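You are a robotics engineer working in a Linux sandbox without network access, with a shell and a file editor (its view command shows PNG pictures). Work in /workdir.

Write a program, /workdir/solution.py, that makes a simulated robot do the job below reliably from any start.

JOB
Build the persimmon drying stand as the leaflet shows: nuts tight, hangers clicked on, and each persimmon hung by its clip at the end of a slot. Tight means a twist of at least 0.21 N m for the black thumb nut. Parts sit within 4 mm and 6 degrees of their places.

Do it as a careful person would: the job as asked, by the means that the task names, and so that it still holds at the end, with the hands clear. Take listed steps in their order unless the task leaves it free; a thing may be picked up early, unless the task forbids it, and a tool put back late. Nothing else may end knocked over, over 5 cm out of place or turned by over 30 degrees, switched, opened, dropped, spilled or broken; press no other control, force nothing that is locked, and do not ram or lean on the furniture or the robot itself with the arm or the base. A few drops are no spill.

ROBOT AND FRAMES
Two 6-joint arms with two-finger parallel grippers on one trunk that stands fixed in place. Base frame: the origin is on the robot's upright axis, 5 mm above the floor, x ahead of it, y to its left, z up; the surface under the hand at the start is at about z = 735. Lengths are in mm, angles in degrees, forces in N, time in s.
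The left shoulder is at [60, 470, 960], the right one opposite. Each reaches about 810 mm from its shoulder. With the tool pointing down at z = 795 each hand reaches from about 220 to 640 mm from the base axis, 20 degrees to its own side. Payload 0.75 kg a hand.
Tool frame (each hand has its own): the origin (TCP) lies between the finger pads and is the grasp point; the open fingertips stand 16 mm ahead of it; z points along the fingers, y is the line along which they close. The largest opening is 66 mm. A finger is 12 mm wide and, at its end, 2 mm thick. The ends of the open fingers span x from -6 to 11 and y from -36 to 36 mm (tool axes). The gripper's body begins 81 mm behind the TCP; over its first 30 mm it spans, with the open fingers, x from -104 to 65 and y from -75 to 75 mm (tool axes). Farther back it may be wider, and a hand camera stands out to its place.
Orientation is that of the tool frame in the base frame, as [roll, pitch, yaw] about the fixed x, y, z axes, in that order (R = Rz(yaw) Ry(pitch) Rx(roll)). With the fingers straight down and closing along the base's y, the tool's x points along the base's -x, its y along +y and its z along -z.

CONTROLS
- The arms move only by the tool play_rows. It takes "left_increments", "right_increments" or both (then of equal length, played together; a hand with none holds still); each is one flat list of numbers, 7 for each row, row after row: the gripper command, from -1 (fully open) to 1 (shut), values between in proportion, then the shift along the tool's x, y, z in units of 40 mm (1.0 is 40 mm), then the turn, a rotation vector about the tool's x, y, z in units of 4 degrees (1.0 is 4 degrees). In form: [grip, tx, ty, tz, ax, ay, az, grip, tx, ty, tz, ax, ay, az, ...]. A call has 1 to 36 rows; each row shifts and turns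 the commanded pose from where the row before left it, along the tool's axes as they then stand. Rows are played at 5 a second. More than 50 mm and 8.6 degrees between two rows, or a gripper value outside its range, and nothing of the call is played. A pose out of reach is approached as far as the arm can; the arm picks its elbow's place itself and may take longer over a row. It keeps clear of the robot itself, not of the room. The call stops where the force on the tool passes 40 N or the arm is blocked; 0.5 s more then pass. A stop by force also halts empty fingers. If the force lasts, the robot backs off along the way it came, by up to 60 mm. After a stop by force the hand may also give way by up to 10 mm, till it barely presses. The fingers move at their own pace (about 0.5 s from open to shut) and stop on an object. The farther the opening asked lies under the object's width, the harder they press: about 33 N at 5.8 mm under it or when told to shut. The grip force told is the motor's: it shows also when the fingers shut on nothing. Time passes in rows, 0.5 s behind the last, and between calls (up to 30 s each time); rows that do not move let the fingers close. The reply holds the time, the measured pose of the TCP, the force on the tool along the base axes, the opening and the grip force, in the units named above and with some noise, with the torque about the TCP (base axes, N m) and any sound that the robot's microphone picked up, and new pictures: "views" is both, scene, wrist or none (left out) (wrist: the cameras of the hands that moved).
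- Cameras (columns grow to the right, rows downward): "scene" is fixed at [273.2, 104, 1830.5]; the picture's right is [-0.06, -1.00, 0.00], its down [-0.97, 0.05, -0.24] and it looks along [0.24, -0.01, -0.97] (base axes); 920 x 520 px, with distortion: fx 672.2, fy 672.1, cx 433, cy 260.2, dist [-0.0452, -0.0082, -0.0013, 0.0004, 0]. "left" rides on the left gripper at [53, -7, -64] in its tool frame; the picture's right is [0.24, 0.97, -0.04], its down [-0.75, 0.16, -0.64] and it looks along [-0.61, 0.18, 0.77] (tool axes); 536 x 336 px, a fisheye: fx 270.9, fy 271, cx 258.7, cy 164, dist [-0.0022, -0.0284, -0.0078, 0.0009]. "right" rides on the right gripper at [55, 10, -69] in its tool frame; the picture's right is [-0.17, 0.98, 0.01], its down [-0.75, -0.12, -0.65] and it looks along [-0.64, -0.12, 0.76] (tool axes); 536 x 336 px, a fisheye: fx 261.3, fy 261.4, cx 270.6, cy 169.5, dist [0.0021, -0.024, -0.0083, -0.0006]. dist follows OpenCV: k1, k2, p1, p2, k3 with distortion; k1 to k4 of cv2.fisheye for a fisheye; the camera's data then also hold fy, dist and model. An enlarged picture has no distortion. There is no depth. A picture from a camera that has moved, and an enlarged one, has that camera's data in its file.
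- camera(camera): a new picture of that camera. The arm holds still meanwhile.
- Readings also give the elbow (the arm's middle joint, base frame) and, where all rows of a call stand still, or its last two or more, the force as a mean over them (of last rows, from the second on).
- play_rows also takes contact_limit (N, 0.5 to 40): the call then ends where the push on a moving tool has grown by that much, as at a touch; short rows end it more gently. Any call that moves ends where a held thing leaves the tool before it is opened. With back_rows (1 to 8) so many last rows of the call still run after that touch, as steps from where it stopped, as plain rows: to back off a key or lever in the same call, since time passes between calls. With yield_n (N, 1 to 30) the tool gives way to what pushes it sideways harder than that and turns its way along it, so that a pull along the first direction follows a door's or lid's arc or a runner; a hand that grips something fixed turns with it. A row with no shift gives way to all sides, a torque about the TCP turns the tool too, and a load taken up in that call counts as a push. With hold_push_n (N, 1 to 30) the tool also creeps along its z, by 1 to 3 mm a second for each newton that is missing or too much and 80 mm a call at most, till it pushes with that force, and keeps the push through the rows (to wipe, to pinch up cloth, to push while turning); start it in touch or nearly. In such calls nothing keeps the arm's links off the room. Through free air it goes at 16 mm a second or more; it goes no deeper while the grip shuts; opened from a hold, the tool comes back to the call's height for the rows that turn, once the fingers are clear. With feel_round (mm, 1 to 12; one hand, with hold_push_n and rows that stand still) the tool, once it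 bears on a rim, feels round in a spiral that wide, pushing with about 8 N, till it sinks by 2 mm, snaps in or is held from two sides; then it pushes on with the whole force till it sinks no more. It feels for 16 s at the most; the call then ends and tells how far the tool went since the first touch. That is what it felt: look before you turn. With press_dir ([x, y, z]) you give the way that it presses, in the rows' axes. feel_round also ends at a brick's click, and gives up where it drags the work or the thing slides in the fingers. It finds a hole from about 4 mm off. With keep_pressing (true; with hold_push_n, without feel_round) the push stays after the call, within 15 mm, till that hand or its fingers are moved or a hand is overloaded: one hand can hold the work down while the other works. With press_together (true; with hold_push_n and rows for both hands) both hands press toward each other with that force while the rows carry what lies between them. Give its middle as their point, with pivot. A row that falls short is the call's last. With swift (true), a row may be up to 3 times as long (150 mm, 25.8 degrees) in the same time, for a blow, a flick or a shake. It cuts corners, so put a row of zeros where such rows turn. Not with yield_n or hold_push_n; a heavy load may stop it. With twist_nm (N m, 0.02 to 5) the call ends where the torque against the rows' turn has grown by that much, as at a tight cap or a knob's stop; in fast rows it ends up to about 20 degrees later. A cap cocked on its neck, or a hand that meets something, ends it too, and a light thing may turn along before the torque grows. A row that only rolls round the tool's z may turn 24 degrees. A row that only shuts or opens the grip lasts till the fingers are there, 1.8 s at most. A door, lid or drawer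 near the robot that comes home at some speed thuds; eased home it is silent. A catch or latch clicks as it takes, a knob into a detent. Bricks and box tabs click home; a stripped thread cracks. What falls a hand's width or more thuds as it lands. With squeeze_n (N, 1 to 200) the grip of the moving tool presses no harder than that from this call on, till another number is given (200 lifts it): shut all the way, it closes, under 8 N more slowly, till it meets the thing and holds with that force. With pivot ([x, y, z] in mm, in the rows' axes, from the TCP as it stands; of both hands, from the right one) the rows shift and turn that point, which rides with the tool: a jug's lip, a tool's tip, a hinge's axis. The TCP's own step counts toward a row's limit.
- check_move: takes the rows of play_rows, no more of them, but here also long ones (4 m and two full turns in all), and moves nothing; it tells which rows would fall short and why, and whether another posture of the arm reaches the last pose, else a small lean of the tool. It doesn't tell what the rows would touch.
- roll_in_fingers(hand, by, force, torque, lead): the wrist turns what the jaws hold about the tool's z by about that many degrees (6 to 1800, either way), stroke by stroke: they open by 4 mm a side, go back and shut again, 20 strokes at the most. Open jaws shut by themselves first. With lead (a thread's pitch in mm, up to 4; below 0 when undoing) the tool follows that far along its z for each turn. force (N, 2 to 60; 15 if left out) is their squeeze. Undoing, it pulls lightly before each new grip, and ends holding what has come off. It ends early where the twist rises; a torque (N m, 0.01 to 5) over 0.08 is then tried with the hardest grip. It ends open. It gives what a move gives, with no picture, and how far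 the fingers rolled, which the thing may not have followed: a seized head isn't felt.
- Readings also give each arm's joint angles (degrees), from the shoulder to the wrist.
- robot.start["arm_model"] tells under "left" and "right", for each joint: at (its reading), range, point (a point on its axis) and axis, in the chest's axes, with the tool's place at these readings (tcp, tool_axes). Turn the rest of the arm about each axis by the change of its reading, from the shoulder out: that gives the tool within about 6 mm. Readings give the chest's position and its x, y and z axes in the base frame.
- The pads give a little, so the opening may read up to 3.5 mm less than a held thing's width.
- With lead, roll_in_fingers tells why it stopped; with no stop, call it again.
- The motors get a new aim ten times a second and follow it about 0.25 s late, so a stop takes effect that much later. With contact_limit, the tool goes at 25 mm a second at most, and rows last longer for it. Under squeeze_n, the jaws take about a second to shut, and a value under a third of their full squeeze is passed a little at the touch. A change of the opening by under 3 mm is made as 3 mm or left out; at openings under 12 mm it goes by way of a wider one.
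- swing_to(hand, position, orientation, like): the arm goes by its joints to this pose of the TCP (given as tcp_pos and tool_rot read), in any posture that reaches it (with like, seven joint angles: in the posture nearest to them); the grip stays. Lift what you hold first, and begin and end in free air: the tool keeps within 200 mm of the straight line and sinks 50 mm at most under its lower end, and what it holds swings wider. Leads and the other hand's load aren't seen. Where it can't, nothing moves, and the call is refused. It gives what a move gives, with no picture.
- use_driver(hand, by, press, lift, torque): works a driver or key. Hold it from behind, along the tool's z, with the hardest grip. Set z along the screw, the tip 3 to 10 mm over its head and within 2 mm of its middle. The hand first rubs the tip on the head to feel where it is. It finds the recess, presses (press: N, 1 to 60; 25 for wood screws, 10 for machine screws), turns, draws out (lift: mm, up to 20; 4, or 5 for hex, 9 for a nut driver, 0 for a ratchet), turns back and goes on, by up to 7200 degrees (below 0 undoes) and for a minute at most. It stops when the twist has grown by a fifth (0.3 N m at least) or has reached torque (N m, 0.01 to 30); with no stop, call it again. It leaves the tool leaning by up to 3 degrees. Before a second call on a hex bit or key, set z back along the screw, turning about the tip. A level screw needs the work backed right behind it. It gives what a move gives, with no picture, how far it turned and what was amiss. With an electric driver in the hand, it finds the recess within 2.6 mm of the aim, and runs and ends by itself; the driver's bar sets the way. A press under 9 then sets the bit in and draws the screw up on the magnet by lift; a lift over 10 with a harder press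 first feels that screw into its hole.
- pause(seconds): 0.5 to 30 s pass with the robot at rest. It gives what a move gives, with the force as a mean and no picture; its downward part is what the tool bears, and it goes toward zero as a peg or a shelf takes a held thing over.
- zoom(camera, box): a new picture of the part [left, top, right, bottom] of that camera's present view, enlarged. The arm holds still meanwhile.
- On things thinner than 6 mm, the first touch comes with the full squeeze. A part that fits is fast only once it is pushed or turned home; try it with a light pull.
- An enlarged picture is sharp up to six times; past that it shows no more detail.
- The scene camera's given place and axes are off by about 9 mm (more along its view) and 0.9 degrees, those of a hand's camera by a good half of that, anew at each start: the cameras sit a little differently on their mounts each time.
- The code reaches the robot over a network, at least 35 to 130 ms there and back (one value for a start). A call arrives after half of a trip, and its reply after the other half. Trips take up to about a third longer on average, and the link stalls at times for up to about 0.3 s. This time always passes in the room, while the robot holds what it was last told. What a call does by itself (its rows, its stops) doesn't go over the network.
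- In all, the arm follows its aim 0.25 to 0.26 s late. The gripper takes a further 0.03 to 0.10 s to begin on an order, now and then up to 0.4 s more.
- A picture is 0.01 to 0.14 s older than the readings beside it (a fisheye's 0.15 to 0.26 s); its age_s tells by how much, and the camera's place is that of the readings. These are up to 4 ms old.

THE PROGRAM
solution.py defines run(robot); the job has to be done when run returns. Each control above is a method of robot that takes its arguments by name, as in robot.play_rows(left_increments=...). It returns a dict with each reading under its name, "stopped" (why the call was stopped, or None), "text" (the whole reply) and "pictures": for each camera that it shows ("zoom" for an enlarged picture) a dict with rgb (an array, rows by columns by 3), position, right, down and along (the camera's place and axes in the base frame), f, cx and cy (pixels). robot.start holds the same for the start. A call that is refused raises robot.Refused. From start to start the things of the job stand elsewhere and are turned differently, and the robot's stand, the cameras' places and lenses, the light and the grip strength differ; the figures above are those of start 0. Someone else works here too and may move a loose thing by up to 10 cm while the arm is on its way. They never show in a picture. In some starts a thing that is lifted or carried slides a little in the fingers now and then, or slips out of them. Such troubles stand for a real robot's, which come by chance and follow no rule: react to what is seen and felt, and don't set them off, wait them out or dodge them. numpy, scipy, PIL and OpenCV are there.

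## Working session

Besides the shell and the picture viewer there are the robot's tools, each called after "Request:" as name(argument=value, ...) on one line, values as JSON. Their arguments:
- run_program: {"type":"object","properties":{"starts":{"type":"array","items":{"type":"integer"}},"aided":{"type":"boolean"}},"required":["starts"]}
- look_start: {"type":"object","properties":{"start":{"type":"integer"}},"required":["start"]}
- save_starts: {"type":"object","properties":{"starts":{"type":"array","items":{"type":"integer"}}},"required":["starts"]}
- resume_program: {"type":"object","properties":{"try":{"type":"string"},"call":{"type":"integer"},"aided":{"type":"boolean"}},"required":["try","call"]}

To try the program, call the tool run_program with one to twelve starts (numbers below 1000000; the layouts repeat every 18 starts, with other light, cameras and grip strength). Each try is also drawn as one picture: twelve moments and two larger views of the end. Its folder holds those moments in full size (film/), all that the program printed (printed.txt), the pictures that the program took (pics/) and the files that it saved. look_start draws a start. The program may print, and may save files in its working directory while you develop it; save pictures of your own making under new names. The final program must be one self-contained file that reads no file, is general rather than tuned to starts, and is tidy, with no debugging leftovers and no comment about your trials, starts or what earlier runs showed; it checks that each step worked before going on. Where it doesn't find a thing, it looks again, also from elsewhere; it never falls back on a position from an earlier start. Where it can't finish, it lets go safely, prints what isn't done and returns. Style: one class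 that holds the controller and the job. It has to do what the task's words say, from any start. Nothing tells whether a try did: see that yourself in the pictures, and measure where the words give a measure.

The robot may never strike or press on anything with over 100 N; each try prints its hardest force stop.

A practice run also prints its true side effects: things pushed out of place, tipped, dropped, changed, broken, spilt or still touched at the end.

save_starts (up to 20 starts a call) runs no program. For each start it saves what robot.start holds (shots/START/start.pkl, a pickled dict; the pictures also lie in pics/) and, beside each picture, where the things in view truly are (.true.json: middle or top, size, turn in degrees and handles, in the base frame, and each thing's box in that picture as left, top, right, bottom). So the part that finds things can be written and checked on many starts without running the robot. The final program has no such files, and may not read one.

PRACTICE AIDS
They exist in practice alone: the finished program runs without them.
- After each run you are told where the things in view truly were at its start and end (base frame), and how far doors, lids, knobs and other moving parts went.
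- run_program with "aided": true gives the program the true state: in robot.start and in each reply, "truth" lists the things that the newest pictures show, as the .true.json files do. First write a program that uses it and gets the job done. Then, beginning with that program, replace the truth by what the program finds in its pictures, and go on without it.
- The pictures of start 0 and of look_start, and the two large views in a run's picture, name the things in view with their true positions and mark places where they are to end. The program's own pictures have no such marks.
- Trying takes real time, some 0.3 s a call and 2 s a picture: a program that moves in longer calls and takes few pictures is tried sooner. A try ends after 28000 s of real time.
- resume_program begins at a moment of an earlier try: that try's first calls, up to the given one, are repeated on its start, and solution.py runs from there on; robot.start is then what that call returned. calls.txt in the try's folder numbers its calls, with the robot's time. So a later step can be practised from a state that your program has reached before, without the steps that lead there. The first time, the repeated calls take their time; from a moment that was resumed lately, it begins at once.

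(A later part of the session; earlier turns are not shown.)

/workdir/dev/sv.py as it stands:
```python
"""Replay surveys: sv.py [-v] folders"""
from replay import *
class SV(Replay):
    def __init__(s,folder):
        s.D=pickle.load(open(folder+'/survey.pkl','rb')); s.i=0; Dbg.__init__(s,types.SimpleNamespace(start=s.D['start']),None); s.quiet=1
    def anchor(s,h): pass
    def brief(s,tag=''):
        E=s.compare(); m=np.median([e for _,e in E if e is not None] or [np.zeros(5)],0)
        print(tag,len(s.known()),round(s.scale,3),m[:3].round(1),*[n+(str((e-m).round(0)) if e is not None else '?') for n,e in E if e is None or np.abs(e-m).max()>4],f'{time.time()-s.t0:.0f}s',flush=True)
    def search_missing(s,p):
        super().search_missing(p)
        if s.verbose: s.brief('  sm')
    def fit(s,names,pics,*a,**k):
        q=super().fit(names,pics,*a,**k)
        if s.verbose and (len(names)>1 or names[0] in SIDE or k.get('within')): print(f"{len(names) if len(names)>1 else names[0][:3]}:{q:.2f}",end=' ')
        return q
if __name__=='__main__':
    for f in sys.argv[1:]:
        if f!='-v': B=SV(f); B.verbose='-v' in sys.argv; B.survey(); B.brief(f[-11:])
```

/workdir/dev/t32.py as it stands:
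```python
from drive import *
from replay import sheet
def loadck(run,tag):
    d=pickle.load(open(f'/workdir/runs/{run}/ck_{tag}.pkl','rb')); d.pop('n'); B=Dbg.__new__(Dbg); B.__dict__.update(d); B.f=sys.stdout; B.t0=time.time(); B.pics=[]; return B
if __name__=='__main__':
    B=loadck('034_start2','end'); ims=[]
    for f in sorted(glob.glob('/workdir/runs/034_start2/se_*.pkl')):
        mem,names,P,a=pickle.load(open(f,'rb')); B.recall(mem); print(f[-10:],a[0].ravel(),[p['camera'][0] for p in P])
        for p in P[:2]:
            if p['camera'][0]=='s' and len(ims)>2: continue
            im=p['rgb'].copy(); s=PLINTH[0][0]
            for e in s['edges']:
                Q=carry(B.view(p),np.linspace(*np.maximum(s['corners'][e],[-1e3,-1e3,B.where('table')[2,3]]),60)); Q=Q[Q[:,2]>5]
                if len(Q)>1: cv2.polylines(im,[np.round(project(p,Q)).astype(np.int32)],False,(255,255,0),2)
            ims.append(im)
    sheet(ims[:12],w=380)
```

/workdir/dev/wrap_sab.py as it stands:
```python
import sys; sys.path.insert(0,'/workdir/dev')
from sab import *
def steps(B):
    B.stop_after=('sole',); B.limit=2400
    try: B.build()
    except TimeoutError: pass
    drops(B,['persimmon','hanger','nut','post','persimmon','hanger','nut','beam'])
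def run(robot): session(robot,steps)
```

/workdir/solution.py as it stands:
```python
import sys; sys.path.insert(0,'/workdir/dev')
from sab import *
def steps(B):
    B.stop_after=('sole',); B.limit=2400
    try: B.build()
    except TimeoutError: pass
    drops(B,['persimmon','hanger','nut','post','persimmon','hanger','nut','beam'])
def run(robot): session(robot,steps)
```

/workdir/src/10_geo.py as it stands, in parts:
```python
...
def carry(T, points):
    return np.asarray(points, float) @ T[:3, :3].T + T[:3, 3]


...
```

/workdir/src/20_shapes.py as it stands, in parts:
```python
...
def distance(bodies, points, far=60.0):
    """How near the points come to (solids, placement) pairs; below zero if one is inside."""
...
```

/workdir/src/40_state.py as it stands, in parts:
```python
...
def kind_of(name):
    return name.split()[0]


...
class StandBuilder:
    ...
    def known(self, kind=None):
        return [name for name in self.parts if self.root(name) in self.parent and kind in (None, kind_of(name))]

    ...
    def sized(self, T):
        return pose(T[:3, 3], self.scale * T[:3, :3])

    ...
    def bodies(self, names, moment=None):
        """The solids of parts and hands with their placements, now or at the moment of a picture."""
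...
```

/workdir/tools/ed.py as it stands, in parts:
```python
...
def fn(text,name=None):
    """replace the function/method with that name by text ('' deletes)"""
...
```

```bash
cd /workdir && cat dev/drive.py dev/sab.py dev/t65.py dev/allsv.sh tools/ed.py tools/sum; nproc; free -g
```

```text
"""Runs steps with checkpoints, for resume_program."""
from dbg import *
import traceback
class Proxy:
    def __init__(s,robot,n=0): s._r=robot; s.n=n; s.start=robot.start; s.Refused=robot.Refused; s.B=None
    def __getattr__(s,k):
        f=getattr(s._r,k)
        def g(**a):
            s.n+=1; r=f(**a)
            if r.get('truth') and k in('zoom','camera'): s.B.truth=r['truth']
            return r
        return g
def rr(v,n=1): return '['+' '.join(f'{x:.{n}f}' for x in np.ravel(v))+']'
class Drv(Dbg):
    trace=False; clicked=False; limit=3300; stop_after=None; fumbles=0; max_troubles=8
    def guard(s):
        if time.time()-s.t0>s.limit: raise TimeoutError('watchdog')
    def plan(s,name,*a,**k):
        s.guard(); t=time.time(); r=super().plan(name,*a,**k)
        if time.time()-t>15: s.log('plan',name,bool(r),time.time()-t)
        return r
    def fit(s,*a,**k): s.guard(); return super().fit(*a,**k)
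    def find_load(s,hand):
        n=s.load(hand); b=s.local[n]; q=s.quiet; s.quiet=1; r=super().find_load(hand); s.quiet=q; s.log('LOAD',n,r,rr(turn_of(s.local[n]@inverse(b))),'tilt',tilt_of(s.where(n)),*[rr(e) for _,e in s.compare([n])]); return r
    def ck(s,tag):
        pickle.dump({k:v for k,v in s.__dict__.items() if k not in('robot','f','pics','t0')}|dict(n=s.robot.n),open(f'ck_{tag}.pkl','wb')); s.log('CK',tag,s.robot.n)
    def look(s,names,cameras,*a,**k):
        s.keep=True; s.pics=[]; before=s.remember(); r=super().look(names,cameras,*a,**k)
        if s.pics: pickle.dump((before,names,[{k:v for k,v in p.items() if k!='blurred'} for p in s.pics]),open(f"lk_{s.pics[0]['id']:03d}.pkl",'wb'))
        if s.quiet<2 or len(r)<len(names): s.log('look',*[f"{n} d{rr((s.local[n]-before[1][n])[:3,3])}{gap(s.local[n],before[1][n])[1]:.1f}"+''.join(' e'+rr(e) for _,e in s.compare([n])) for n in r])
        return r
    def play(s,aims,**k):
        super().play(aims,**k)
        for h in aims: open('lags.txt','a').write(' '.join(map(str,[SIDE[h],*s.joints[h].round(2),*(s.aim[h]-s.joints[h]).round(2),*s.reply[h+'_force'],*s.reply[h+'_wrist_torque']]))+'\n')
        if s.trace:
            for h in aims: s.log('   ',h[0],rr(carry(s.where(h),(3,0,TIP))),'lag',rr(s.aim[h]-s.joints[h],2),'F',rr(s.reply[h+'_force'],0),'o',s.opening(h),s.reply.get('sound') or '')
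    def settle(s,hand,T,keys=(PAD,),*a,**k):
        n=s.robot.n; m=s.miss(hand,T,keys); super().settle(hand,T,keys,*a,**k); s.log('settle',s.robot.n-n,rr(m),rr(s.miss(hand,T,keys)),gap(T,s.where(hand))[1])
    def creep(s,hand,T,keys,*a,**k):
        n=s.robot.n; super().creep(hand,T,keys,*a,**k); s.log('creep',s.robot.n-n,rr(s.miss(hand,T,keys)),gap(T,s.where(hand))[1])
    def push(s,hand,T,*a,**k):
        n=s.robot.n; t=s.trace; s.trace=s.tracepush; r=super().push(hand,T,*a,**k); s.trace=t; s.log('push',s.robot.n-n,r,rr(s.miss(hand,T,[PAD]))); return r
    tracepush=False
    def note(s,r):
        super().note(r)
        x={k:v for k,v in r.items() if k not in('text','truth','pictures','clock','stops so far') and not k.startswith(('left','right','chest')) and v}
        if x: s.log('REPLY',x)
    def tow(s):
        try: super().tow()
        finally: s.trace=False
    def lead(s,hand,path):
        if len(path)==40 and s.jaws[hand]>.99 and s.opening(hand)<3 and s.where(hand)[2,3]<790: s.trace=True; s.log('TOW',hand,180-tilt_of(s.where(hand)),'top',s.point('sole',SOLE_TOP*UP)[2])
        return super().lead(hand,path)
    def nut_height(s,*a):
        q=s.quiet; s.quiet=2; h=super().nut_height(*a); s.quiet=q; print(f'h={h:.2f}',end=' ',file=s.f); return h
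    def grasp(s,name,hand,grip,width):
        s.log('GRASP',name,hand,'lean',round(180-tilt_of(grip)),'w',width,rr(s.where(name)[:3,3],0)); super().grasp(name,hand,grip,width)
    def attempt(s,action,*a):
        def act():
            try: action(*a)
            except Exception as t:
                if not isinstance(t,TimeoutError):
                    s.log('TROUBLE',action.__name__,t if isinstance(t,RuntimeError) else traceback.format_exc(limit=-2)); s.ck('trouble%d'%s.robot.n); s.max_troubles-=1
                if s.max_troubles<=0: raise TimeoutError('too many troubles')
                raise
        before=set(s.fitted); r=super().attempt(act)
        for step in set(s.fitted)-before:
            s.ck('_'.join(map(str,step)))
            if step==s.stop_after: raise TimeoutError('stop')
        return r
    def survey(s):
        s.keep=True; s.pics=[]; q=s.quiet; s.quiet=1; super().survey(); s.quiet=q; s.save('survey.pkl'); s.pics=[]
        E=s.compare(); m=np.median([e for _,e in E if e is not None] or [np.zeros(5)],0)
        s.log('SURVEY',len(s.known()),round(s.scale,3),rr(m),*[n+(rr(e-m) if e is not None else ' MISSING') for n,e in E if e is None or np.abs(e-m).max()>3.5])
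    def confirm(s,step,name):
        P=s.nearest(name,s.place(*step)); s.log('CONFIRM',step,rr(carry(s.where(name),KEYS[step[0]][0])-carry(P,KEYS[step[0]][0])),rr(turn_of(inverse(P)@s.where(name)))); super().confirm(step,name)
    def find(s,name,overview,hands):
        s.log('FIND',name); super().find(name,overview,hands)
        s.log('FOUND',name,*((rr(s.where(name)[:3,3]),tilt_of(s.where(name)),*[rr(e) for _,e in s.compare([name])]) if name in s.parent else ['NOT']))
    def search(s,names,pictures,*a,**k):
        if k.get('fallen'): pickle.dump((s.remember(),names,[{k:v for k,v in p.items() if k!='blurred'} for p in pictures],a),open(f"se_{pictures[0]['id']:03d}.pkl",'wb'))
        q=s.quiet; s.quiet=max(q,1); r=super().search(names,pictures,*a,**k); s.quiet=q; return r
    def refresh(s):
        q=s.quiet; s.quiet=max(q,1); super().refresh(); s.quiet=q; s.log('refreshed')
def session(robot,steps,resume=None):
    P=Proxy(robot)
    if resume:
        d=pickle.load(open('/workdir/runs/%s/ck_%s.pkl'%resume,'rb')); P.n=d.pop('n'); B=Drv.__new__(Drv); B.__dict__.update(d)
        B.robot=P; B.f=open('log.txt','w'); B.t0=time.time(); B.pics=[]; B.trace=B.tracepush=False; B.stop_after=None; B.limit=3300; B.max_troubles=8; B.__dict__.setdefault('last_seen',{}); B.fitted['survey',]=None
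    else: B=Drv(P)
    P.B=B
    try: steps(B)
    except TimeoutError as e: B.log('ENDED',e)
    except Exception: B.log(traceback.format_exc(limit=-3))
    B.log('CPU',round(time.process_time()),'MB',__import__('resource').getrusage(0).ru_maxrss//1024); B.ck('end')
"""Practice of the recovery: lets parts fall on purpose on their way."""
from drive import *
import drive
class Sab(Drv):
    armed=False
    def play(s,aims,**k):
        h=list(aims)[0]
        if s.armed and s.load(h) and len(aims[h])>14 and gap(forward(h,aims[h][0]),forward(h,aims[h][-1]))[0]>60:
            s.armed=False; n=int(s.rng.integers(3,len(aims[h])-3)); super().play({h:aims[h][:n]},**k)
            s.log('DROP',s.load(h),rr(s.where(s.load(h))[:3,3],0)); s.set_jaws(h,s.opening(h)+8); s.set_jaws(h,0)
            raise RuntimeError('sabotage')
        super().play(aims,**k)
def drops(B,kinds):
    B.__class__=Sab; B.rng=np.random.default_rng(); B.max_troubles=99; B.quiet=2; lost=[]
    H=SOLE_TOP+POST_TOP
    for kind in kinds:
        side=int(B.rng.choice([-1,1]))
        def bring():
            goal,entry={'post':(B.place('post',side),42*UP),'beam':(B.seat('sole',0,0,H),53*UP),'nut':(B.seat('sole',side*SPAN,0,H+BEAM_TOP),30*UP),
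              'hanger':(B.seat('sole',side*PITCH,0,H+2,90),40*UP),'persimmon':(B.seat('sole',side*PITCH,49,85),np.array([-68,0,30.]))}[kind]
            while True:
                name,plan=B.within_reach(kind,goal,entry,lost); B.armed=want; B.victim=name
                try:
                    if B.carry_over(name,plan,entry): return
                finally: B.armed=False
        for want in (True,False):
            t0=B.reply['clock']; ok=False
            for i in range(6):
                if B.attempt(bring): ok=True; break
                B.attempt(B.recover)
                if want: break
            if not want:
                n=B.victim; B.log('RESULT',kind,ok,i,round(B.reply['clock']-t0),*[rr(e) for _,e in B.compare([n]) if e is not None])
                if not ok: lost+=[m for m in B.known(kind) if tilt_of(B.where(m))>15]
                for h in SIDE:
                    if B.load(h) and not B.attempt(B.put_aside,B.load(h)): B.attempt(B.recover)
"""Dry run of re-orientation from random fallen poses with the assembled stand."""
from t32 import *
import collections
rng=np.random.default_rng(int(sys.argv[1]))
cases={'nut':('beam',('nut',-1),[90,180,180]),'hanger':('twist_1',('hanger',-1),[90,114,180,'tip']),'persimmon':('persimmon_1_1',('persimmon',-1,-1),[30,68,90,115]),'post':('sole',('post',-1),[90]),'beam':('post_1',('beam',),[0,90,180])}
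for kind in sys.argv[3:]:
  tag,step,rolls=cases[kind]
  for _ in range(int(sys.argv[2])):
    C=loadck('038_start1',tag); C.quiet=2; names=[n for n in C.known(kind) if n not in C.fitted.values()]; name=names[0]
    roll=rolls[rng.integers(len(rolls))]
    while True:
        A=C.resting(kind,180 if roll=='tip' else roll,SOLE_TOP*(rng.random()<.6))
        if roll=='tip':
            z=carry(C.sized(A),SKINS[kind])[:,2].min(); A=pose(rotation=turn(16*Y))@A; A[2,3]+=z-carry(C.sized(A),SKINS[kind])[:,2].min()
        T=flat_pose(rng.uniform(220,620),rng.uniform(-400,400),0,rng.uniform(0,360))@A; C.parent.pop(name,0)
        P=carry(C.sized(C.where('table')@T),SKINS[kind]); on=P[:,2].min()>C.where('table')[2,3]+10
        if distance(C.obstacles(),P+UP)>.5 and (not on or distance(C.bodies(['sole']),np.array([[*P.mean(0)[:2],750]]))<-8): break
    C.put(name,'table',T); seq=[]
    def sd(name,choices,parent='table'):
        pl,h=map(np.concatenate,zip(*choices)); p=C.plan(name,pl,LIFT,h)
        if not p: raise RuntimeError('cannot be moved')
        C.put(name,'table',inverse(C.where('table'))@p[3]@inverse(p[1])); seq.append(f"{p[0][0]}{180-tilt_of(p[1]):.0f}w{p[2]:.0f}>{tilt_of(C.where(name)):.0f}")
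    C.set_down=sd; t=time.time()
    try: n,p=C.within_reach(kind,C.place(*step),np.array([-70,0,30.]) if kind=='persimmon' else 40*UP,names[1:]); r=f'{p[0][0]}{180-tilt_of(p[1]):.0f}'
    except RuntimeError as e: r='FAIL '+str(e)
    print(kind[:4],roll,rr(P.mean(0)[:2],0),'sole'*int(on),*seq,r,f'{time.time()-t:.0f}s',flush=True)
cd /workdir/dev; F=(../runs/03[23]_start*); (python3 sv.py ${F[@]:0:8} > /tmp/k1 2>&1 & python3 sv.py ${F[@]:8} > /tmp/k2 2>&1; wait); cat /tmp/k1 /tmp/k2 | cut -c1-260
"""Tiny editing helpers for src/*.py"""
import glob,re
def _files(): return sorted(glob.glob('/workdir/src/*.py'))
def rep(a,b):
    hits=[f for f in _files() if a in open(f).read()]
    assert len(hits)==1 and open(hits[0]).read().count(a)==1,('match',a[:60],hits)
    s=open(hits[0]).read(); open(hits[0],'w').write(s.replace(a,b))
def fn(text,name=None):
    """replace the function/method with that name by text ('' deletes)"""
    text=text.strip('\n'); name=name or re.search(r'def (\w+)',text).group(1); n=0
    for f in _files():
        L=open(f).read().split('\n')
        for i,l in enumerate(L):
            m=re.match(r'( {0,4})def %s\('%name,l)
            if m:
                ind=len(m.group(1)); j=i+1
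                while j<len(L) and (not L[j].strip() or len(L[j])-len(L[j].lstrip())>ind): j+=1
                if text:
                    while not L[j-1].strip(): j-=1
                L[i:j]=text.split('\n') if text else ([] if j<len(L) else ['']); open(f,'w').write('\n'.join(L)); n+=1; break
    assert n==1,(name,n)
#!/bin/bash
# sum RUN : troubles and last step of each start
for d in /workdir/runs/$1*; do echo "== ${d##*/} last: $(grep -o 'CK [a-z]*_*[-0-9_]* ' $d/log.txt | grep -v -E 'trouble|end' | tail -1) $(tail -1 $d/log.txt | cut -c1-12)"; grep -E "TROUBLE|DROP|RESULT|FOUND|LOAD|ENDED|Error|MISSING|^  File|\] plan" $d/log.txt | sed 's/.*\[ *[0-9]* *\([0-9]*\)\] \([A-Zp]\)/\1 \2/; s/the arm was stopped: stopped in//; s/; the commanded pose is now the measured one//' | cut -c1-150; done
2
               total        used        free      shared  buff/cache   available
Mem:               3           0           3           0           0           3
Swap:              0           0           0
```

```bash
cd /workdir && cp solution.py dev/wrap_sab.py && time bash dev/allsv.sh
```

```text
Traceback (most recent call last):
  File "/workdir/dev/sv.py", line 19, in <module>
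    if f!='-v': B=SV(f); B.verbose='-v' in sys.argv; B.survey(); B.brief(f[-11:])
                                                     ~~~~~~~~^^
  File "core.py", line 934, in survey
    self.refresh()
    ~~~~~~~~~~~~^^
  File "core.py", line 964, in refresh
    pictures = self.overview()
  File "core.py", line 909, in overview
    for picture in self.snap('scene', list(product(*np.linspace(*area, 9).T, [TABLE_HEIGHT])), 50)]
                   ~~~~~~~~~^^^^^^^^^^^^^^^^^^^^^^^^^^^^^^^^^^^^^^^^^^^^^^^^^^^^^^^^^^^^^^^^^^^^^^
  File "/workdir/dev/replay.py", line 11, in snap
    if P[self.i]['camera']!=camera+' camera':
       ~^^^^^^^^
IndexError: list index out of range
Traceback (most recent call last):
  File "/workdir/dev/sv.py", line 19, in <module>
    if f!='-v': B=SV(f); B.verbose='-v' in sys.argv; B.survey(); B.brief(f[-11:])
                                                     ~~~~~~~~^^
  File "core.py", line 934, in survey
    self.refresh()
    ~~~~~~~~~~~~^^
  File "core.py", line 964, in refresh
    pictures = self.overview()
  File "core.py", line 909, in overview
    for picture in self.snap('scene', list(product(*np.linspace(*area, 9).T, [TABLE_HEIGHT])), 50)]
                   ~~~~~~~~~^^^^^^^^^^^^^^^^^^^^^^^^^^^^^^^^^^^^^^^^^^^^^^^^^^^^^^^^^^^^^^^^^^^^^^
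  File "/workdir/dev/replay.py", line 11, in snap
    if P[self.i]['camera']!=camera+' camera':
       ~^^^^^^^^
IndexError: list index out of range
real	0m43.686s
user	1m24.071s
sys	0m0.550s
```

```bash
cd /workdir && cat dev/sv.py dev/replay.py dev/dbg.py dev/t32.py; ls runs | tail -40 | tr '\n' ' '; df -h . | tail -1
```

```text
"""Replay surveys: sv.py [-v] folders"""
from replay import *
class SV(Replay):
    def __init__(s,folder):
        s.D=pickle.load(open(folder+'/survey.pkl','rb')); s.i=0; Dbg.__init__(s,types.SimpleNamespace(start=s.D['start']),None); s.quiet=1
    def anchor(s,h): pass
    def brief(s,tag=''):
        E=s.compare(); m=np.median([e for _,e in E if e is not None] or [np.zeros(5)],0)
        print(tag,len(s.known()),round(s.scale,3),m[:3].round(1),*[n+(str((e-m).round(0)) if e is not None else '?') for n,e in E if e is None or np.abs(e-m).max()>4],f'{time.time()-s.t0:.0f}s',flush=True)
    def search_missing(s,p):
        super().search_missing(p)
        if s.verbose: s.brief('  sm')
    def fit(s,names,pics,*a,**k):
        q=super().fit(names,pics,*a,**k)
        if s.verbose and (len(names)>1 or names[0] in SIDE or k.get('within')): print(f"{len(names) if len(names)>1 else names[0][:3]}:{q:.2f}",end=' ')
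        return q
if __name__=='__main__':
    for f in sys.argv[1:]:
        if f!='-v': B=SV(f); B.verbose='-v' in sys.argv; B.survey(); B.brief(f[-11:])
from dbg import *
class Replay(Dbg):
    verbose=True
    def __init__(self, folder):
        self.D=pickle.load(open(folder+'/data.pkl','rb')); self.i=0
        super().__init__(types.SimpleNamespace(start=self.D['start']),None)
    def swing(self,*a,**k): pass
    def grip(self,*a,**k): pass
    def snap(self,camera,*a,**k):
        P=self.D['pics']
        if P[self.i]['camera']!=camera+' camera':
            if camera=='scene': return []
            while P[self.i]['camera']!=camera+' camera': self.i+=1
        p=P[self.i]; self.i+=1; self.joints=dict(p['joints']); self.drift(self.joints); self.pics.append(p); return [p]
def sheet(ims,fn='/workdir/tmp/a.jpg',cols=4,w=450):
    ims=[cv2.resize(np.ascontiguousarray(i),(w,int(w*i.shape[0]/i.shape[1])),interpolation=cv2.INTER_AREA) for i in ims]
    H=max(i.shape[0] for i in ims); rows=-(-len(ims)//cols); out=np.zeros((rows*H,cols*w,3),np.uint8)
    for k,i in enumerate(ims): out[k//cols*H:k//cols*H+i.shape[0],k%cols*w:k%cols*w+w]=i
    Image.fromarray(out).save(fn,quality=90)
"""Development wrapper: logging, truth comparison, overlays."""
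import os
os.environ['OMP_NUM_THREADS']='1'; os.environ['OPENBLAS_NUM_THREADS']='1'
import glob, pickle, time, types, sys
from PIL import Image
core = types.ModuleType('core'); SRC=''.join(open(f).read() for f in sorted(glob.glob('/workdir/src/*.py')))
import linecache; linecache.cache['core.py']=(len(SRC),None,SRC.splitlines(True),'core.py')
exec(compile(SRC,'core.py','exec'),core.__dict__); sys.modules['core']=core
from core import *
np.set_printoptions(precision=2, suppress=True, linewidth=220)
def truth_things(tr):
    out=[]
    for t in tr or []:
        k=t['name'].split()[-1]
        if k in COUNT: out.append((k,np.array(t['centre']),t['yaw']+(90 if k in('hanger','block') else 0),t['tilt']))
    return out
class Dbg(StandBuilder):
    draw=False; keep=False
    def __init__(self, robot, out='log.txt'):
        self.f=open(out,'w') if out else sys.stdout; self.pics=[]; self.t0=time.time(); self.count=0; self.truth=robot.start.get('truth'); self.quiet=0
        super().__init__(robot)
    def log(self,*a): print(f"[{time.time()-self.t0:4.0f} {self.reply['clock']:5.0f}]",*[round(float(x),2) if isinstance(x,(float,np.floating)) else x for x in a],file=self.f,flush=True)
    def overlay(self,p,names=None,fn=None,hands=False):
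        im=p['rgb'].copy(); view=inverse(self.where(p['camera'],p['joints']))
        for n in names or self.known():
            m=outline(p,SHAPES[kind_of(n)],view@self.sized(self.where(n,p['joints'])),self.scenery(p),most=500,spacing=5)
            for u,v in np.round(m['pixels']).astype(int): im[v,u]=(255,0,255)
        if hands:
            for solids,T in self.scenery(p)[len(self.known()):]:
                for s in solids:
                    for e in s['edges']:
                        P=carry(T,np.linspace(*s['corners'][e],20)); P=P[P[:,2]>5]
                        if len(P)>1: cv2.polylines(im,[np.round(project(p,P)).astype(np.int32)],False,(255,255,0))
        if p['camera']!='scene camera': im=im[::-1,::-1]
        if fn: Image.fromarray(im).save(fn)
        return im
    def compare(self,names=None):
        th=truth_things(self.truth); out=[]
        for n in names or self.parts:
            if n not in self.parent: out.append((n,None)); continue
            k=kind_of(n); S=SKINS[k]; c=self.point(n,(S.min(0)+S.max(0))/2); T=self.where(n)
            c2=[t for t in th if t[0]==k]
            if not c2: continue
            t=min(c2,key=lambda t:np.linalg.norm(t[1]-c))
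            out.append((n,np.r_[c-t[1],wrap(yaw_of(T)-t[2],PERIOD[k]) if k!='persimmon' else 0,tilt_of(T)-t[3]]))
        return out
    def snap(self,*a,**k):
        r=super().snap(*a,**k)
        for p in r:
            p['id']=self.count; self.count+=1
            if self.keep: self.pics.append(p)
        return r
    def fit(self,names,pictures,*a,**k):
        q=super().fit(names,pictures,*a,**k)
        if not self.quiet: print(f"{names[0] if len(names)==1 else len(names)}@{','.join(str(p['id'])+p['camera'][0] for p in pictures) if len(pictures)<5 else 'all'}:{q:.2f}",end=' ',file=self.f)
        return q
    def search(self,names,pictures,*a,**k):
        t=time.time(); r=super().search(names,pictures,*a,**k)
        if not self.quiet: self.log('search',names[0],r,time.time()-t)
        return r
    def save(self,fn='data.pkl'):
        pickle.dump(dict(start=self.robot.start,pics=[{k:v for k,v in p.items() if k!='blurred'} for p in self.pics],memory=self.remember()),open(fn,'wb'))
from drive import *
from replay import sheet
def loadck(run,tag):
    d=pickle.load(open(f'/workdir/runs/{run}/ck_{tag}.pkl','rb')); d.pop('n'); B=Dbg.__new__(Dbg); B.__dict__.update(d); B.f=sys.stdout; B.t0=time.time(); B.pics=[]; return B
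if __name__=='__main__':
    B=loadck('034_start2','end'); ims=[]
    for f in sorted(glob.glob('/workdir/runs/034_start2/se_*.pkl')):
        mem,names,P,a=pickle.load(open(f,'rb')); B.recall(mem); print(f[-10:],a[0].ravel(),[p['camera'][0] for p in P])
        for p in P[:2]:
            if p['camera'][0]=='s' and len(ims)>2: continue
            im=p['rgb'].copy(); s=PLINTH[0][0]
            for e in s['edges']:
                Q=carry(B.view(p),np.linspace(*np.maximum(s['corners'][e],[-1e3,-1e3,B.where('table')[2,3]]),60)); Q=Q[Q[:,2]>5]
                if len(Q)>1: cv2.polylines(im,[np.round(project(p,Q)).astype(np.int32)],False,(255,255,0),2)
            ims.append(im)
    sheet(ims[:12],w=380)
033_start6 033_start8 033_start9 034_start1 034_start2 034_start3 034_start4 034_start5 034_start6 035_start1 035_start11 035_start12 035_start17 035_start3 035_start4 035_start8 035_start9 036_start1 036_start11 036_start13 036_start14 036_start15 036_start17 036_start3 036_start7 037_start17 037_start3 038_start1 038_start11 038_start13 038_start14 038_start15 038_start17 038_start3 039_start15 040_start2 041_start10 041_start12 041_start14 041_start8 /dev/vda        252G   15G   68G  18% /
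```

```bash
cd /workdir && sed -i 's/    def anchor(s,h): pass/    def anchor(s,h): pass\n    def refresh(s): pass/' dev/sv.py && time bash dev/allsv.sh
```

```text
/032_start1 16 1.032 [-13.3  -6.4  -1.6] block[-25.  27.  -0.  90.  -0.] 44s
/032_start2 16 0.979 [-1.5  3.6 -2.3] 43s
/032_start3 15 0.962 [ 1.7 -2.4  0.9] block? 38s
/032_start4 15 0.951 [ 0.4  0.4 -1.1] block? 44s
/032_start5 15 1.067 [-16.4  -0.8  -1.8] block? nut 1[-1.  1.  0.  5. -0.] 50s
/032_start7 15 1.047 [ 1.6 -3.4 -2.1] block? 60s
033_start10 15 1.013 [-6.9 -5.9 -1.8] persimmon 2[4. 0. 1. 0. 0.] persimmon 3[ 5. -2.  0.  0.  0.] persimmon 6[5. 0. 0. 0. 0.] block? hanger 3[-5. -2. -0. -0. -0.] 44s
033_start11 15 1.08 [ 3.   5.9 -0.5] block? hanger 1[ 4. -2. -1.  0.  0.] hanger 2[ 4. -1. -1.  0. -0.] hanger 3[ 5.  0. -1.  0. -0.] 41s
033_start12 15 0.949 [-1.6 -1.2 -0.3] block? 46s
033_start13 15 1.028 [-11.3   7.2  -2.3] block? 48s
033_start14 15 1.034 [ 1.1  0.3 -2.4] block? 48s
033_start17 15 1.051 [ 3.  -1.5 -0.2] block? 47s
033_start25 15 1.048 [ 3.5 -0.6 -0.6] block? 39s
/033_start6 15 0.94 [ 2.5  1.2 -1.3] block? 37s
/033_start8 15 1.025 [-0.7 -1.1 -0.4] block? 40s
/033_start9 15 1.073 [-10.2  -0.6  -1.3] post 2? 48s
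real	6m6.117s
user	11m51.450s
sys	0m1.681s
```

```bash
cd /workdir && cat > tmp/e11.py <<'E'
import sys; sys.path.insert(0,'/workdir/tools')
from ed import *
fn('''
    def is_vacant(self, kind, T):
        """Whether a part could be at a pose for the others that are known; only the posts reach into their block."""
        core = SHAPES[kind][0]['middle']
        others = [name for name in self.known() if {kind, kind_of(name)} != {'post', 'block'}]
        return distance(self.bodies(others), carry(self.sized(T), core + 0.6 * (SKINS[kind] - core))) > 0
''')
E
python tmp/e11.py && cd dev && (python3 sv.py -v ../runs/033_start9 > /tmp/k1 2>&1 & python3 sv.py ../runs/032_start1 > /tmp/k2 2>&1; wait); cat /tmp/k1 /tmp/k2 | cut -c1-900
```

```text
  sm 15 1.068 [-6.  14.  -1.3] post 2? 21s
lef:0.73 15:0.83 lef:0.65 15:0.82 15:0.78 15:0.71 15:0.74 15:0.84 15:0.76 15:0.80 rig:0.71 15:0.73 rig:0.71 15:0.76 15:0.71 15:0.85 15:0.80 15:0.71 15:0.71 15:0.75 15:0.81 17:0.77 sol:0.86 bea:0.85 per:0.84 per:0.82 per:0.84 per:0.79 per:0.81 per:0.80 pos:0.72 blo:0.84 han:0.69 han:0.65 han:0.62 nut:0.86 nut:0.79   sm 16 1.073 [ 3.3 -4.7 -1.2] 43s
/033_start9 16 1.073 [ 3.3 -4.7 -1.2] 43s
/032_start1 16 1.032 [-2.5 -2.3 -1.1] 43s
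```

```bash
cd /workdir && cat src/*.py > solution.py && python -c "import solution" && wc solution.py
```

```text
 1778 11970 98257 solution.py
```

Request:
run_program(starts=[108,115,118,124])

```text
start 108: the program ran to its end; ended at 1656 s after 1189 calls; force stops 0; side effects: none; picture: runs/042_start108/film.png
truly, at the start (base frame, mm): drying stand sole middle [538.0, 56.0, 749.0], turned -84.0 degrees; notched beam middle [398.0, 50.0, 747.0], turned -79.0 degrees; stand post middle [573.0, -191.0, 823.0], turned 97.0 degrees; stand post middle [639.0, -182.0, 823.0], turned -85.0 degrees; peeled persimmon middle [311.0, 169.0, 775.0], turned -62.0 degrees; peeled persimmon middle [465.0, 280.0, 775.0], turned -94.0 degrees; peeled persimmon middle [555.0, 303.0, 775.0], turned -99.0 degrees; peeled persimmon middle [331.0, 339.0, 775.0], turned -117.0 degrees; peeled persimmon middle [441.0, 408.0, 775.0], turned -70.0 degrees; peeled persimmon middle [609.0, 424.0, 775.0], turned -100.0 degrees; black thumb nut middle [454.0, -174.0, 744.0], turned -118.0 degrees; black thumb nut middle [499.0, -218.0, 744.0], turned -41.0 degrees; green fruit hanger middle [366.0, -255.0, 753.0], turned 0.0 degrees; green fruit hanger middle [557.0, -324.0, 753.0], turned 21.0 degrees; green fruit hanger middle [666.0, -331.0, 753.0], turned -20.0 degrees; post block middle [606.0, -187.0, 749.0], turned -83.0 degrees
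truly, at the end (base frame, mm): drying stand sole middle [343.0, -2.0, 749.0], turned -90.0 degrees; notched beam middle [342.0, -2.0, 885.0], turned -90.0 degrees; stand post middle [342.0, -144.0, 823.0], turned -91.0 degrees; stand post middle [343.0, 141.0, 823.0], turned -1.0 degrees; peeled persimmon middle [393.0, -78.0, 868.0], turned -128.0 degrees; peeled persimmon middle [291.0, -1.0, 868.0], turned -154.0 degrees; peeled persimmon middle [394.0, -3.0, 868.0], turned -157.0 degrees; peeled persimmon middle [395.0, 73.0, 868.0], turned 152.0 degrees; peeled persimmon middle [290.0, -77.0, 868.0], turned -81.0 degrees; peeled persimmon middle [291.0, 75.0, 868.0], turned -145.0 degrees; black thumb nut middle [343.0, 141.0, 905.0], turned 71.0 degrees; black thumb nut middle [342.0, -144.0, 905.0], turned 88.0 degrees; green fruit hanger middle [342.0, -77.0, 893.0], turned -91.0 degrees; green fruit hanger middle [342.0, -2.0, 893.0], turned 89.0 degrees; green fruit hanger middle [343.0, 74.0, 893.0], turned 89.0 degrees
click_hanger: the hanger 3 has not clicked

start 115: the program ran to its end; ended at 1840 s after 1277 calls; force stops 0; side effects: none; picture: runs/042_start115/film.png
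truly, at the start (base frame, mm): drying stand sole middle [573.0, -14.0, 747.0], turned -95.0 degrees; notched beam middle [425.0, 7.0, 745.0], turned -99.0 degrees; stand post middle [509.0, -242.0, 820.0], turned 77.0 degrees; stand post middle [575.0, -256.0, 820.0], turned -99.0 degrees; peeled persimmon middle [345.0, 175.0, 773.0], turned -118.0 degrees; peeled persimmon middle [504.0, 230.0, 773.0], turned -112.0 degrees; peeled persimmon middle [639.0, 201.0, 773.0], turned -126.0 degrees; peeled persimmon middle [379.0, 349.0, 773.0], turned -55.0 degrees; peeled persimmon middle [509.0, 326.0, 773.0], turned -79.0 degrees; peeled persimmon middle [602.0, 345.0, 773.0], turned -108.0 degrees; black thumb nut middle [370.0, -193.0, 741.0], turned -60.0 degrees; black thumb nut middle [377.0, -296.0, 741.0], turned -118.0 degrees; green fruit hanger middle [452.0, -395.0, 750.0], turned -20.0 degrees; green fruit hanger middle [544.0, -384.0, 750.0], turned 6.0 degrees; green fruit hanger middle [685.0, -411.0, 750.0], turned 11.0 degrees; post block middle [542.0, -249.0, 747.0], turned -103.0 degrees
truly, at the end (base frame, mm): drying stand sole middle [350.0, -4.0, 747.0], turned -90.0 degrees; notched beam middle [350.0, -4.0, 882.0], turned -90.0 degrees; stand post middle [350.0, -145.0, 820.0], turned 179.0 degrees; stand post middle [350.0, 137.0, 820.0], turned -91.0 degrees; peeled persimmon middle [299.0, 71.0, 865.0], turned -79.0 degrees; peeled persimmon middle [299.0, -4.0, 865.0], turned -169.0 degrees; peeled persimmon middle [401.0, -80.0, 865.0], turned 157.0 degrees; peeled persimmon middle [401.0, 72.0, 865.0], turned -148.0 degrees; peeled persimmon middle [401.0, -3.0, 865.0], turned -160.0 degrees; peeled persimmon middle [299.0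, -80.0, 865.0], turned -126.0 degrees; black thumb nut middle [350.0, -145.0, 902.0], turned 20.0 degrees; black thumb nut middle [350.0, 137.0, 902.0], turned -134.0 degrees; green fruit hanger middle [350.0, -79.0, 890.0], turned -90.0 degrees; green fruit hanger middle [350.0, -4.0, 890.0], turned 90.0 degrees; green fruit hanger middle [350.0, 72.0, 890.0], turned 90.0 degrees
lay_out: the nut 2 is not where it was
lay_out: no nut can be brought to its place

start 118: the program ran to its end; ended at 2644 s after 1668 calls; force stops 0; side effects: none; picture: runs/042_start118/film.png
truly, at the start (base frame, mm): drying stand sole middle [566.0, 6.0, 748.0], turned -80.0 degrees; notched beam middle [409.0, 13.0, 746.0], turned -80.0 degrees; stand post middle [648.0, -217.0, 819.0], turned -88.0 degrees; stand post middle [713.0, -212.0, 819.0], turned 95.0 degrees; peeled persimmon middle [324.0, 104.0, 773.0], turned -95.0 degrees; peeled persimmon middle [417.0, 264.0, 773.0], turned -71.0 degrees; peeled persimmon middle [566.0, 269.0, 773.0], turned -70.0 degrees; peeled persimmon middle [416.0, 397.0, 773.0], turned -75.0 degrees; peeled persimmon middle [480.0, 333.0, 773.0], turned -72.0 degrees; peeled persimmon middle [573.0, 356.0, 773.0], turned -61.0 degrees; black thumb nut middle [344.0, -126.0, 743.0], turned -120.0 degrees; black thumb nut middle [431.0, -231.0, 743.0], turned -99.0 degrees; green fruit hanger middle [418.0, -352.0, 751.0], turned -13.0 degrees; green fruit hanger middle [572.0, -331.0, 751.0], turned -1.0 degrees; green fruit hanger middle [697.0, -378.0, 751.0], turned 28.0 degrees
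truly, at the end (base frame, mm): drying stand sole middle [351.0, 4.0, 748.0], turned -90.0 degrees; notched beam middle [352.0, 4.0, 878.0], turned -90.0 degrees; stand post middle [352.0, -133.0, 819.0], turned 180.0 degrees; stand post middle [351.0, 141.0, 819.0], turned 180.0 degrees; peeled persimmon middle [301.0, 76.0, 862.0], turned -94.0 degrees; peeled persimmon middle [402.0, -68.0, 862.0], turned -37.0 degrees; peeled persimmon middle [401.0, 5.0, 862.0], turned -119.0 degrees; peeled persimmon middle [302.0, -69.0, 862.0], turned 165.0 degrees; peeled persimmon middle [401.0, 78.0, 862.0], turned -146.0 degrees; peeled persimmon middle [302.0, 4.0, 862.0], turned -113.0 degrees; black thumb nut middle [351.0, 141.0, 898.0], turned -84.0 degrees; black thumb nut middle [352.0, -133.0, 898.0], turned -83.0 degrees; green fruit hanger middle [352.0, -69.0, 886.0], turned -89.0 degrees; green fruit hanger middle [352.0, 4.0, 886.0], turned 90.0 degrees; green fruit hanger middle [351.0, 77.0, 886.0], turned 90.0 degrees
click_hanger: the hanger 2 has not clicked
inspect: the persimmon 2 no longer hangs in its slot
inspect: the persimmon 2 no longer hangs in its slot
inspect: the persimmon 2 no longer hangs in its slot
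inspect: the persimmon 2 no longer hangs in its slot
inspect: the persimmon 2 no longer hangs in its slot
inspect: the persimmon 2 no longer hangs in its slot
inspect: the persimmon 2 no longer hangs in its slot
inspect: the persimmon 2 no longer hangs in its slot
hang_persimmon: the persimmon 2 is not where it was
inspect: the persimmon 5 is 2.8 mm and 1 degrees off its place
inspect: the persimmon 2 no longer hangs in its slot
hang_persimmon: the fingers did not close on the persimmon 2
Not done: inspection

start 124: the program ran to its end; ended at 1516 s after 1059 calls; force stops 2, the hardest at 40 N; side effects: none; picture: runs/042_start124/film.png
truly, at the start (base frame, mm): drying stand sole middle [566.0, -1.0, 760.0], turned -97.0 degrees; notched beam middle [425.0, 5.0, 757.0], turned -90.0 degrees; stand post middle [538.0, -249.0, 833.0], turned 87.0 degrees; stand post middle [604.0, -252.0, 833.0], turned 176.0 degrees; peeled persimmon middle [363.0, 212.0, 786.0], turned -127.0 degrees; peeled persimmon middle [523.0, 241.0, 786.0], turned -82.0 degrees; peeled persimmon middle [651.0, 213.0, 786.0], turned -101.0 degrees; peeled persimmon middle [471.0, 313.0, 786.0], turned -67.0 degrees; peeled persimmon middle [558.0, 339.0, 786.0], turned -84.0 degrees; peeled persimmon middle [658.0, 359.0, 786.0], turned -93.0 degrees; black thumb nut middle [404.0, -214.0, 754.0], turned -59.0 degrees; black thumb nut middle [351.0, -148.0, 754.0], turned -112.0 degrees; green fruit hanger middle [417.0, -389.0, 763.0], turned 0.0 degrees; green fruit hanger middle [503.0, -394.0, 763.0], turned 1.0 degrees; green fruit hanger middle [593.0, -416.0, 763.0], turned 4.0 degrees; post block middle [571.0, -251.0, 760.0], turned -93.0 degrees
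truly, at the end (base frame, mm): drying stand sole middle [343.0, -1.0, 760.0], turned -90.0 degrees; notched beam middle [343.0, -1.0, 894.0], turned -90.0 degrees; stand post middle [343.0, -141.0, 833.0], turned 90.0 degrees; stand post middle [344.0, 140.0, 833.0], turned 179.0 degrees; peeled persimmon middle [394.0, -1.0, 877.0], turned 134.0 degrees; peeled persimmon middle [394.0, -75.0, 877.0], turned -69.0 degrees; peeled persimmon middle [292.0, -76.0, 877.0], turned -134.0 degrees; peeled persimmon middle [394.0, 74.0, 877.0], turned -139.0 degrees; peeled persimmon middle [292.0, -1.0, 877.0], turned -146.0 degrees; peeled persimmon middle [293.0, 74.0, 877.0], turned -169.0 degrees; black thumb nut middle [343.0, -141.0, 913.0], turned 151.0 degrees; black thumb nut middle [344.0, 140.0, 913.0], turned 29.0 degrees; green fruit hanger middle [343.0, -76.0, 902.0], turned -90.0 degrees; green fruit hanger middle [343.0, -1.0, 902.0], turned -90.0 degrees; green fruit hanger middle [344.0, 74.0, 902.0], turned 90.0 degrees
hang_persimmon: the arm was stopped: stopped in row 9 (left hand): the force on the tool passed its limit at 40 N (the readings are from after the stop); the commanded pose is now the measured one
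hang_persimmon: the arm was stopped: stopped in row 8 (left hand): the force on the tool passed its limit at 40 N (the readings are from after the stop); the commanded pose is now the measured one
```

View /workdir/runs/042_start118/film.png

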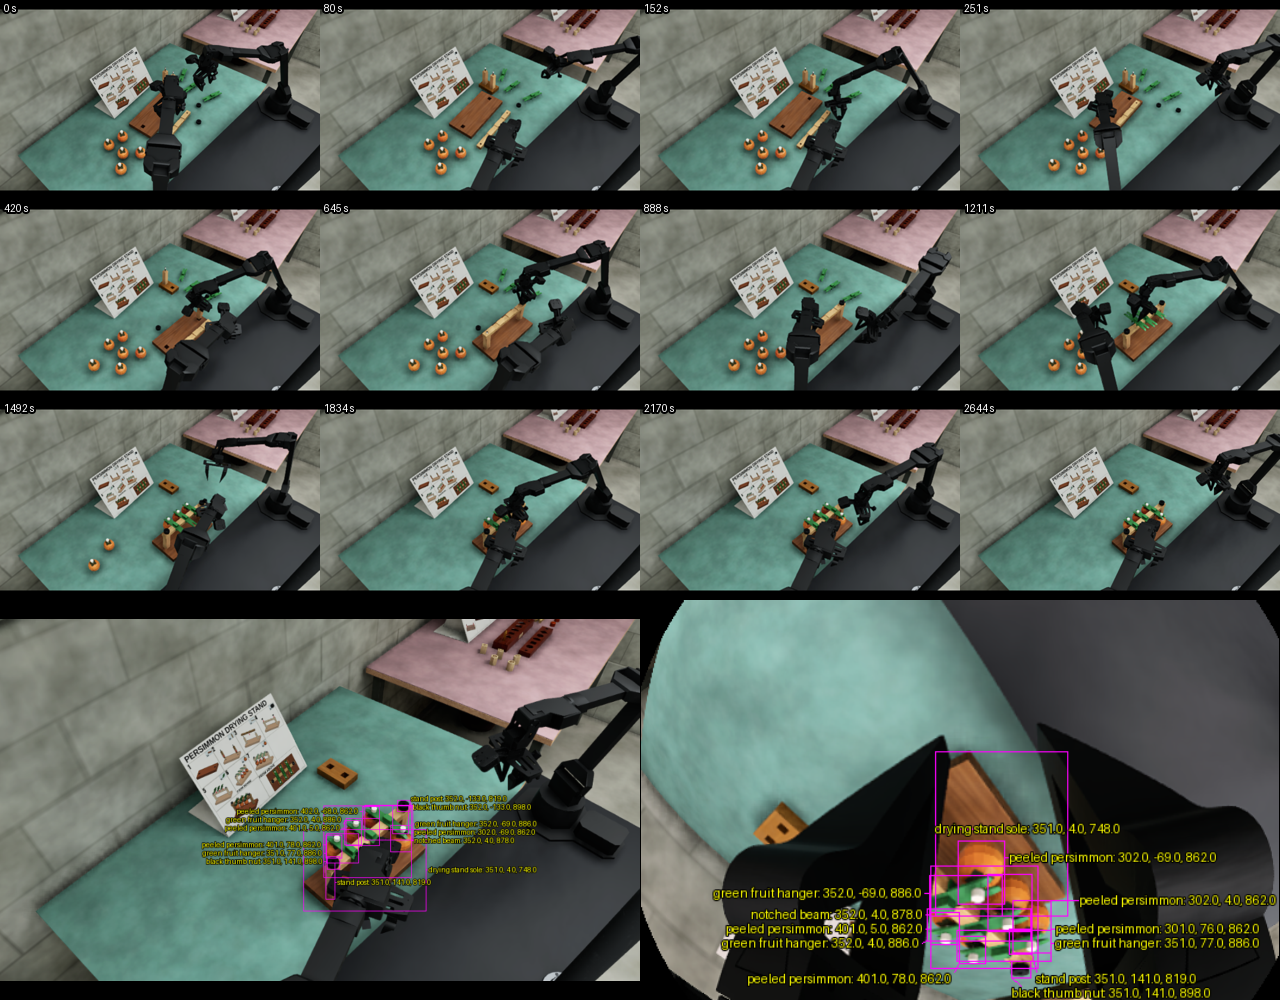

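```bash
cd /workdir; ls runs/042_start118 runs/042_start118/film; ls runs/042_start118/pics | wc -l; ls runs/042_start118/pics | tail -3; head -5 runs/042_start124/calls.txt | cut -c1-300; grep -n -i "stop" runs/042_start124/calls.txt | cut -c1-300; cat tools/mont.py
```

```text
runs/042_start118:
calls.txt
film
film.png
pics
printed.txt
solution.py

runs/042_start118/film:
00_0s.png
01_80s.png
02_152s.png
03_251s.png
04_420s.png
05_645s.png
06_888s.png
07_1211s.png
08_1492s.png
09_1834s.png
10_2170s.png
11_2644s.png
986
991_zoom.png
995_zoom.json
995_zoom.png
1 0.8 s swing_to
2 4.8 s play_rows
3 5.5 s swing_to
4 9.5 s play_rows
5 9.6 s zoom
import sys
from PIL import Image, ImageDraw
out, cols, w = sys.argv[1], int(sys.argv[2]), int(sys.argv[3])
fs = sys.argv[4:]
ims = [Image.open(f).convert('RGB') for f in fs]
h = max(int(i.height*w/i.width) for i in ims)
rows = (len(ims)+cols-1)//cols
M = Image.new('RGB', (cols*w, rows*h))
for k, (i, f) in enumerate(zip(ims, fs)):
    j = i.resize((w, int(i.height*w/i.width)), Image.LANCZOS)
    ImageDraw.Draw(j).text((3, 3), f.split('/')[-1], fill=(255, 255, 0))
    M.paste(j, ((k % cols)*w, (k//cols)*h))
M.save(out, quality=92)
```

```bash
cd /workdir && for s in 108 115 118 124; do echo $s $(grep swing_to runs/042_start$s/calls.txt | awk '{print $1"("int($2)")"}' | tr '\n' ' '); done; ls runs/042_start124/pics | sort -n | grep png | tail -120 | tr '\n' ' '; cat runs/042_start124/pics/$(ls runs/042_start124/pics | sort -n | grep json | tail -1)
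```

```text
108 1(0) 3(5) 836(1198) 838(1202)
115 1(0) 3(5) 62(132) 63(133) 298(518) 299(519)
118 1(0) 3(5) 747(1118) 749(1123) 1154(1675) 1155(1676) 1204(1763) 1205(1764) 1255(1860) 1256(1861) 1304(1949) 1305(1949) 1356(2039) 1357(2040) 1399(2124) 1400(2125) 1446(2210) 1447(2211) 1492(2294) 1493(2295) 1513(2354) 1515(2358) 1563(2450) 1564(2451) 1601(2495) 1602(2496) 1628(2556) 1629(2557)
124 1(0) 3(5) 734(1085) 736(1090) 750(1109) 752(1113)
707_zoom.png 712_zoom.png 717_zoom.png 719_zoom.png 720_zoom.png 721_zoom.png 722_zoom.png 738_zoom.png 739_zoom.png 740_zoom.png 744_zoom.png 750_zoom.png 755_zoom.png 757_zoom.png 758_zoom.png 759_zoom.png 760_zoom.png 774_zoom.png 775_zoom.png 776_zoom.png 780_zoom.png 787_zoom.png 788_zoom.png 789_zoom.png 790_zoom.png 791_zoom.png 792_zoom.png 793_zoom.png 796_zoom.png 804_zoom.png 805_zoom.png 806_zoom.png 807_zoom.png 808_zoom.png 809_zoom.png 810_zoom.png 813_zoom.png 820_zoom.png 824_zoom.png 825_zoom.png 827_zoom.png 828_zoom.png 836_zoom.png 837_zoom.png 847_zoom.png 848_zoom.png 856_zoom.png 857_zoom.png 858_zoom.png 863_zoom.png 868_zoom.png 872_zoom.png 873_zoom.png 875_zoom.png 876_zoom.png 885_zoom.png 886_zoom.png 896_zoom.png 897_zoom.png 905_zoom.png 906_zoom.png 907_zoom.png 911_zoom.png 917_zoom.png 921_zoom.png 922_zoom.png 924_zoom.png 925_zoom.png 933_zoom.png 934_zoom.png 943_zoom.png 944_zoom.png 954_zoom.png 955_zoom.png 956_zoom.png 960_zoom.png 966_zoom.png 970_zoom.png 971_zoom.png 973_zoom.png 974_zoom.png 982_zoom.png 983_zoom.png 991_zoom.png 992_zoom.png 999_zoom.png 1000_zoom.png 1001_zoom.png 1006_zoom.png 1018_zoom.png 1022_zoom.png 1023_zoom.png 1025_zoom.png 1026_zoom.png 1034_zoom.png 1035_zoom.png 1042_zoom.png 1043_zoom.png 1055_zoom.png 1056_zoom.png 1057_zoom.png 1062_zoom.png 1068_zoom.png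 1073_zoom.png 1074_zoom.png 1076_zoom.png 1077_zoom.png 1085_zoom.png 1086_zoom.png 1095_zoom.png 1096_zoom.png 1104_zoom.png 1105_zoom.png 1106_zoom.png 1110_zoom.png 1111_zoom.png 1112_zoom.png 1113_zoom.png 1114_zoom.png 1115_zoom.png {"position": [184.6, 115.2, 1790.5], "right": [-0.226, -0.9741, 0.0], "down": [-0.9093, 0.211, -0.3588], "along": [0.3495, -0.0811, -0.9334], "f": 1972.6, "cx": 401.4, "cy": -65.2, "age_s": 0.028}
```

```bash
cd /workdir/runs/042_start124 && sed -n 724,770p calls.txt | tr '\n' ';' | sed 's/ s / /g; s/play_rows/P/g'; for n in 780 796 813 820; do cat pics/${n}_zoom.json; echo; done; python /workdir/tools/mont.py /workdir/tmp/a.jpg 3 420 pics/780_zoom.png pics/796_zoom.png pics/813_zoom.png pics/820_zoom.png pics/787_zoom.png pics/804_zoom.png
```

```text
724 1066.9 P;725 1067.0 zoom;726 1067.0 zoom;727 1067.1 zoom;728 1073.4 P;729 1074.7 P;730 1080.4 P;731 1080.5 zoom;732 1082.7 P;733 1085.0 P;734 1085.8 swing_to;735 1089.2 P;736 1090.0 swing_to;737 1094.5 P;738 1094.5 zoom;739 1094.6 zoom;740 1094.7 zoom;741 1094.8 zoom;742 1094.9 zoom;743 1095.0 zoom;744 1095.0 zoom;745 1099.2 P;746 1104.2 P;747 1104.3 zoom;748 1106.5 P;749 1108.7 P;750 1109.4 swing_to;751 1112.8 P;752 1113.6 swing_to;753 1118.1 P;754 1118.2 zoom;755 1118.2 zoom;756 1118.3 zoom;757 1118.4 zoom;758 1118.5 zoom;759 1118.6 zoom;760 1118.7 zoom;761 1122.6 P;762 1129.5 P;763 1129.6 zoom;764 1131.8 P;765 1134.4 P;766 1135.4 P;767 1136.2 P;768 1138.5 P;769 1141.3 P;770 1141.4 zoom;{"position": [483.4, 214.9, 970.7], "right": [0.8356, -0.4633, 0.2953], "down": [-0.4729, -0.8801, -0.0428], "along": [0.2797, -0.1039, -0.9544], "f": 1275.0, "cx": 496.2, "cy": 537.1, "age_s": 0.191}
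{"position": [483.5, 216.2, 969.5], "right": [0.8349, -0.483, 0.264], "down": [-0.4866, -0.8718, -0.0561], "along": [0.2572, -0.0816, -0.9629], "f": 1269.0, "cx": 453.8, "cy": 513.6, "age_s": 0.195}
{"position": [535.0, 272.4, 935.2], "right": [-0.9372, -0.2569, 0.2357], "down": [-0.2444, 0.9663, 0.0816], "along": [-0.2488, 0.0189, -0.9684], "f": 1034.6, "cx": 385.5, "cy": 577.8, "age_s": 0.179}
{"position": [537.8, 242.8, 944.0], "right": [-0.9423, -0.2524, 0.2198], "down": [-0.242, 0.9675, 0.0737], "along": [-0.2312, 0.0162, -0.9728], "f": 881.2, "cx": 362.3, "cy": 343.8, "age_s": 0.183}
```

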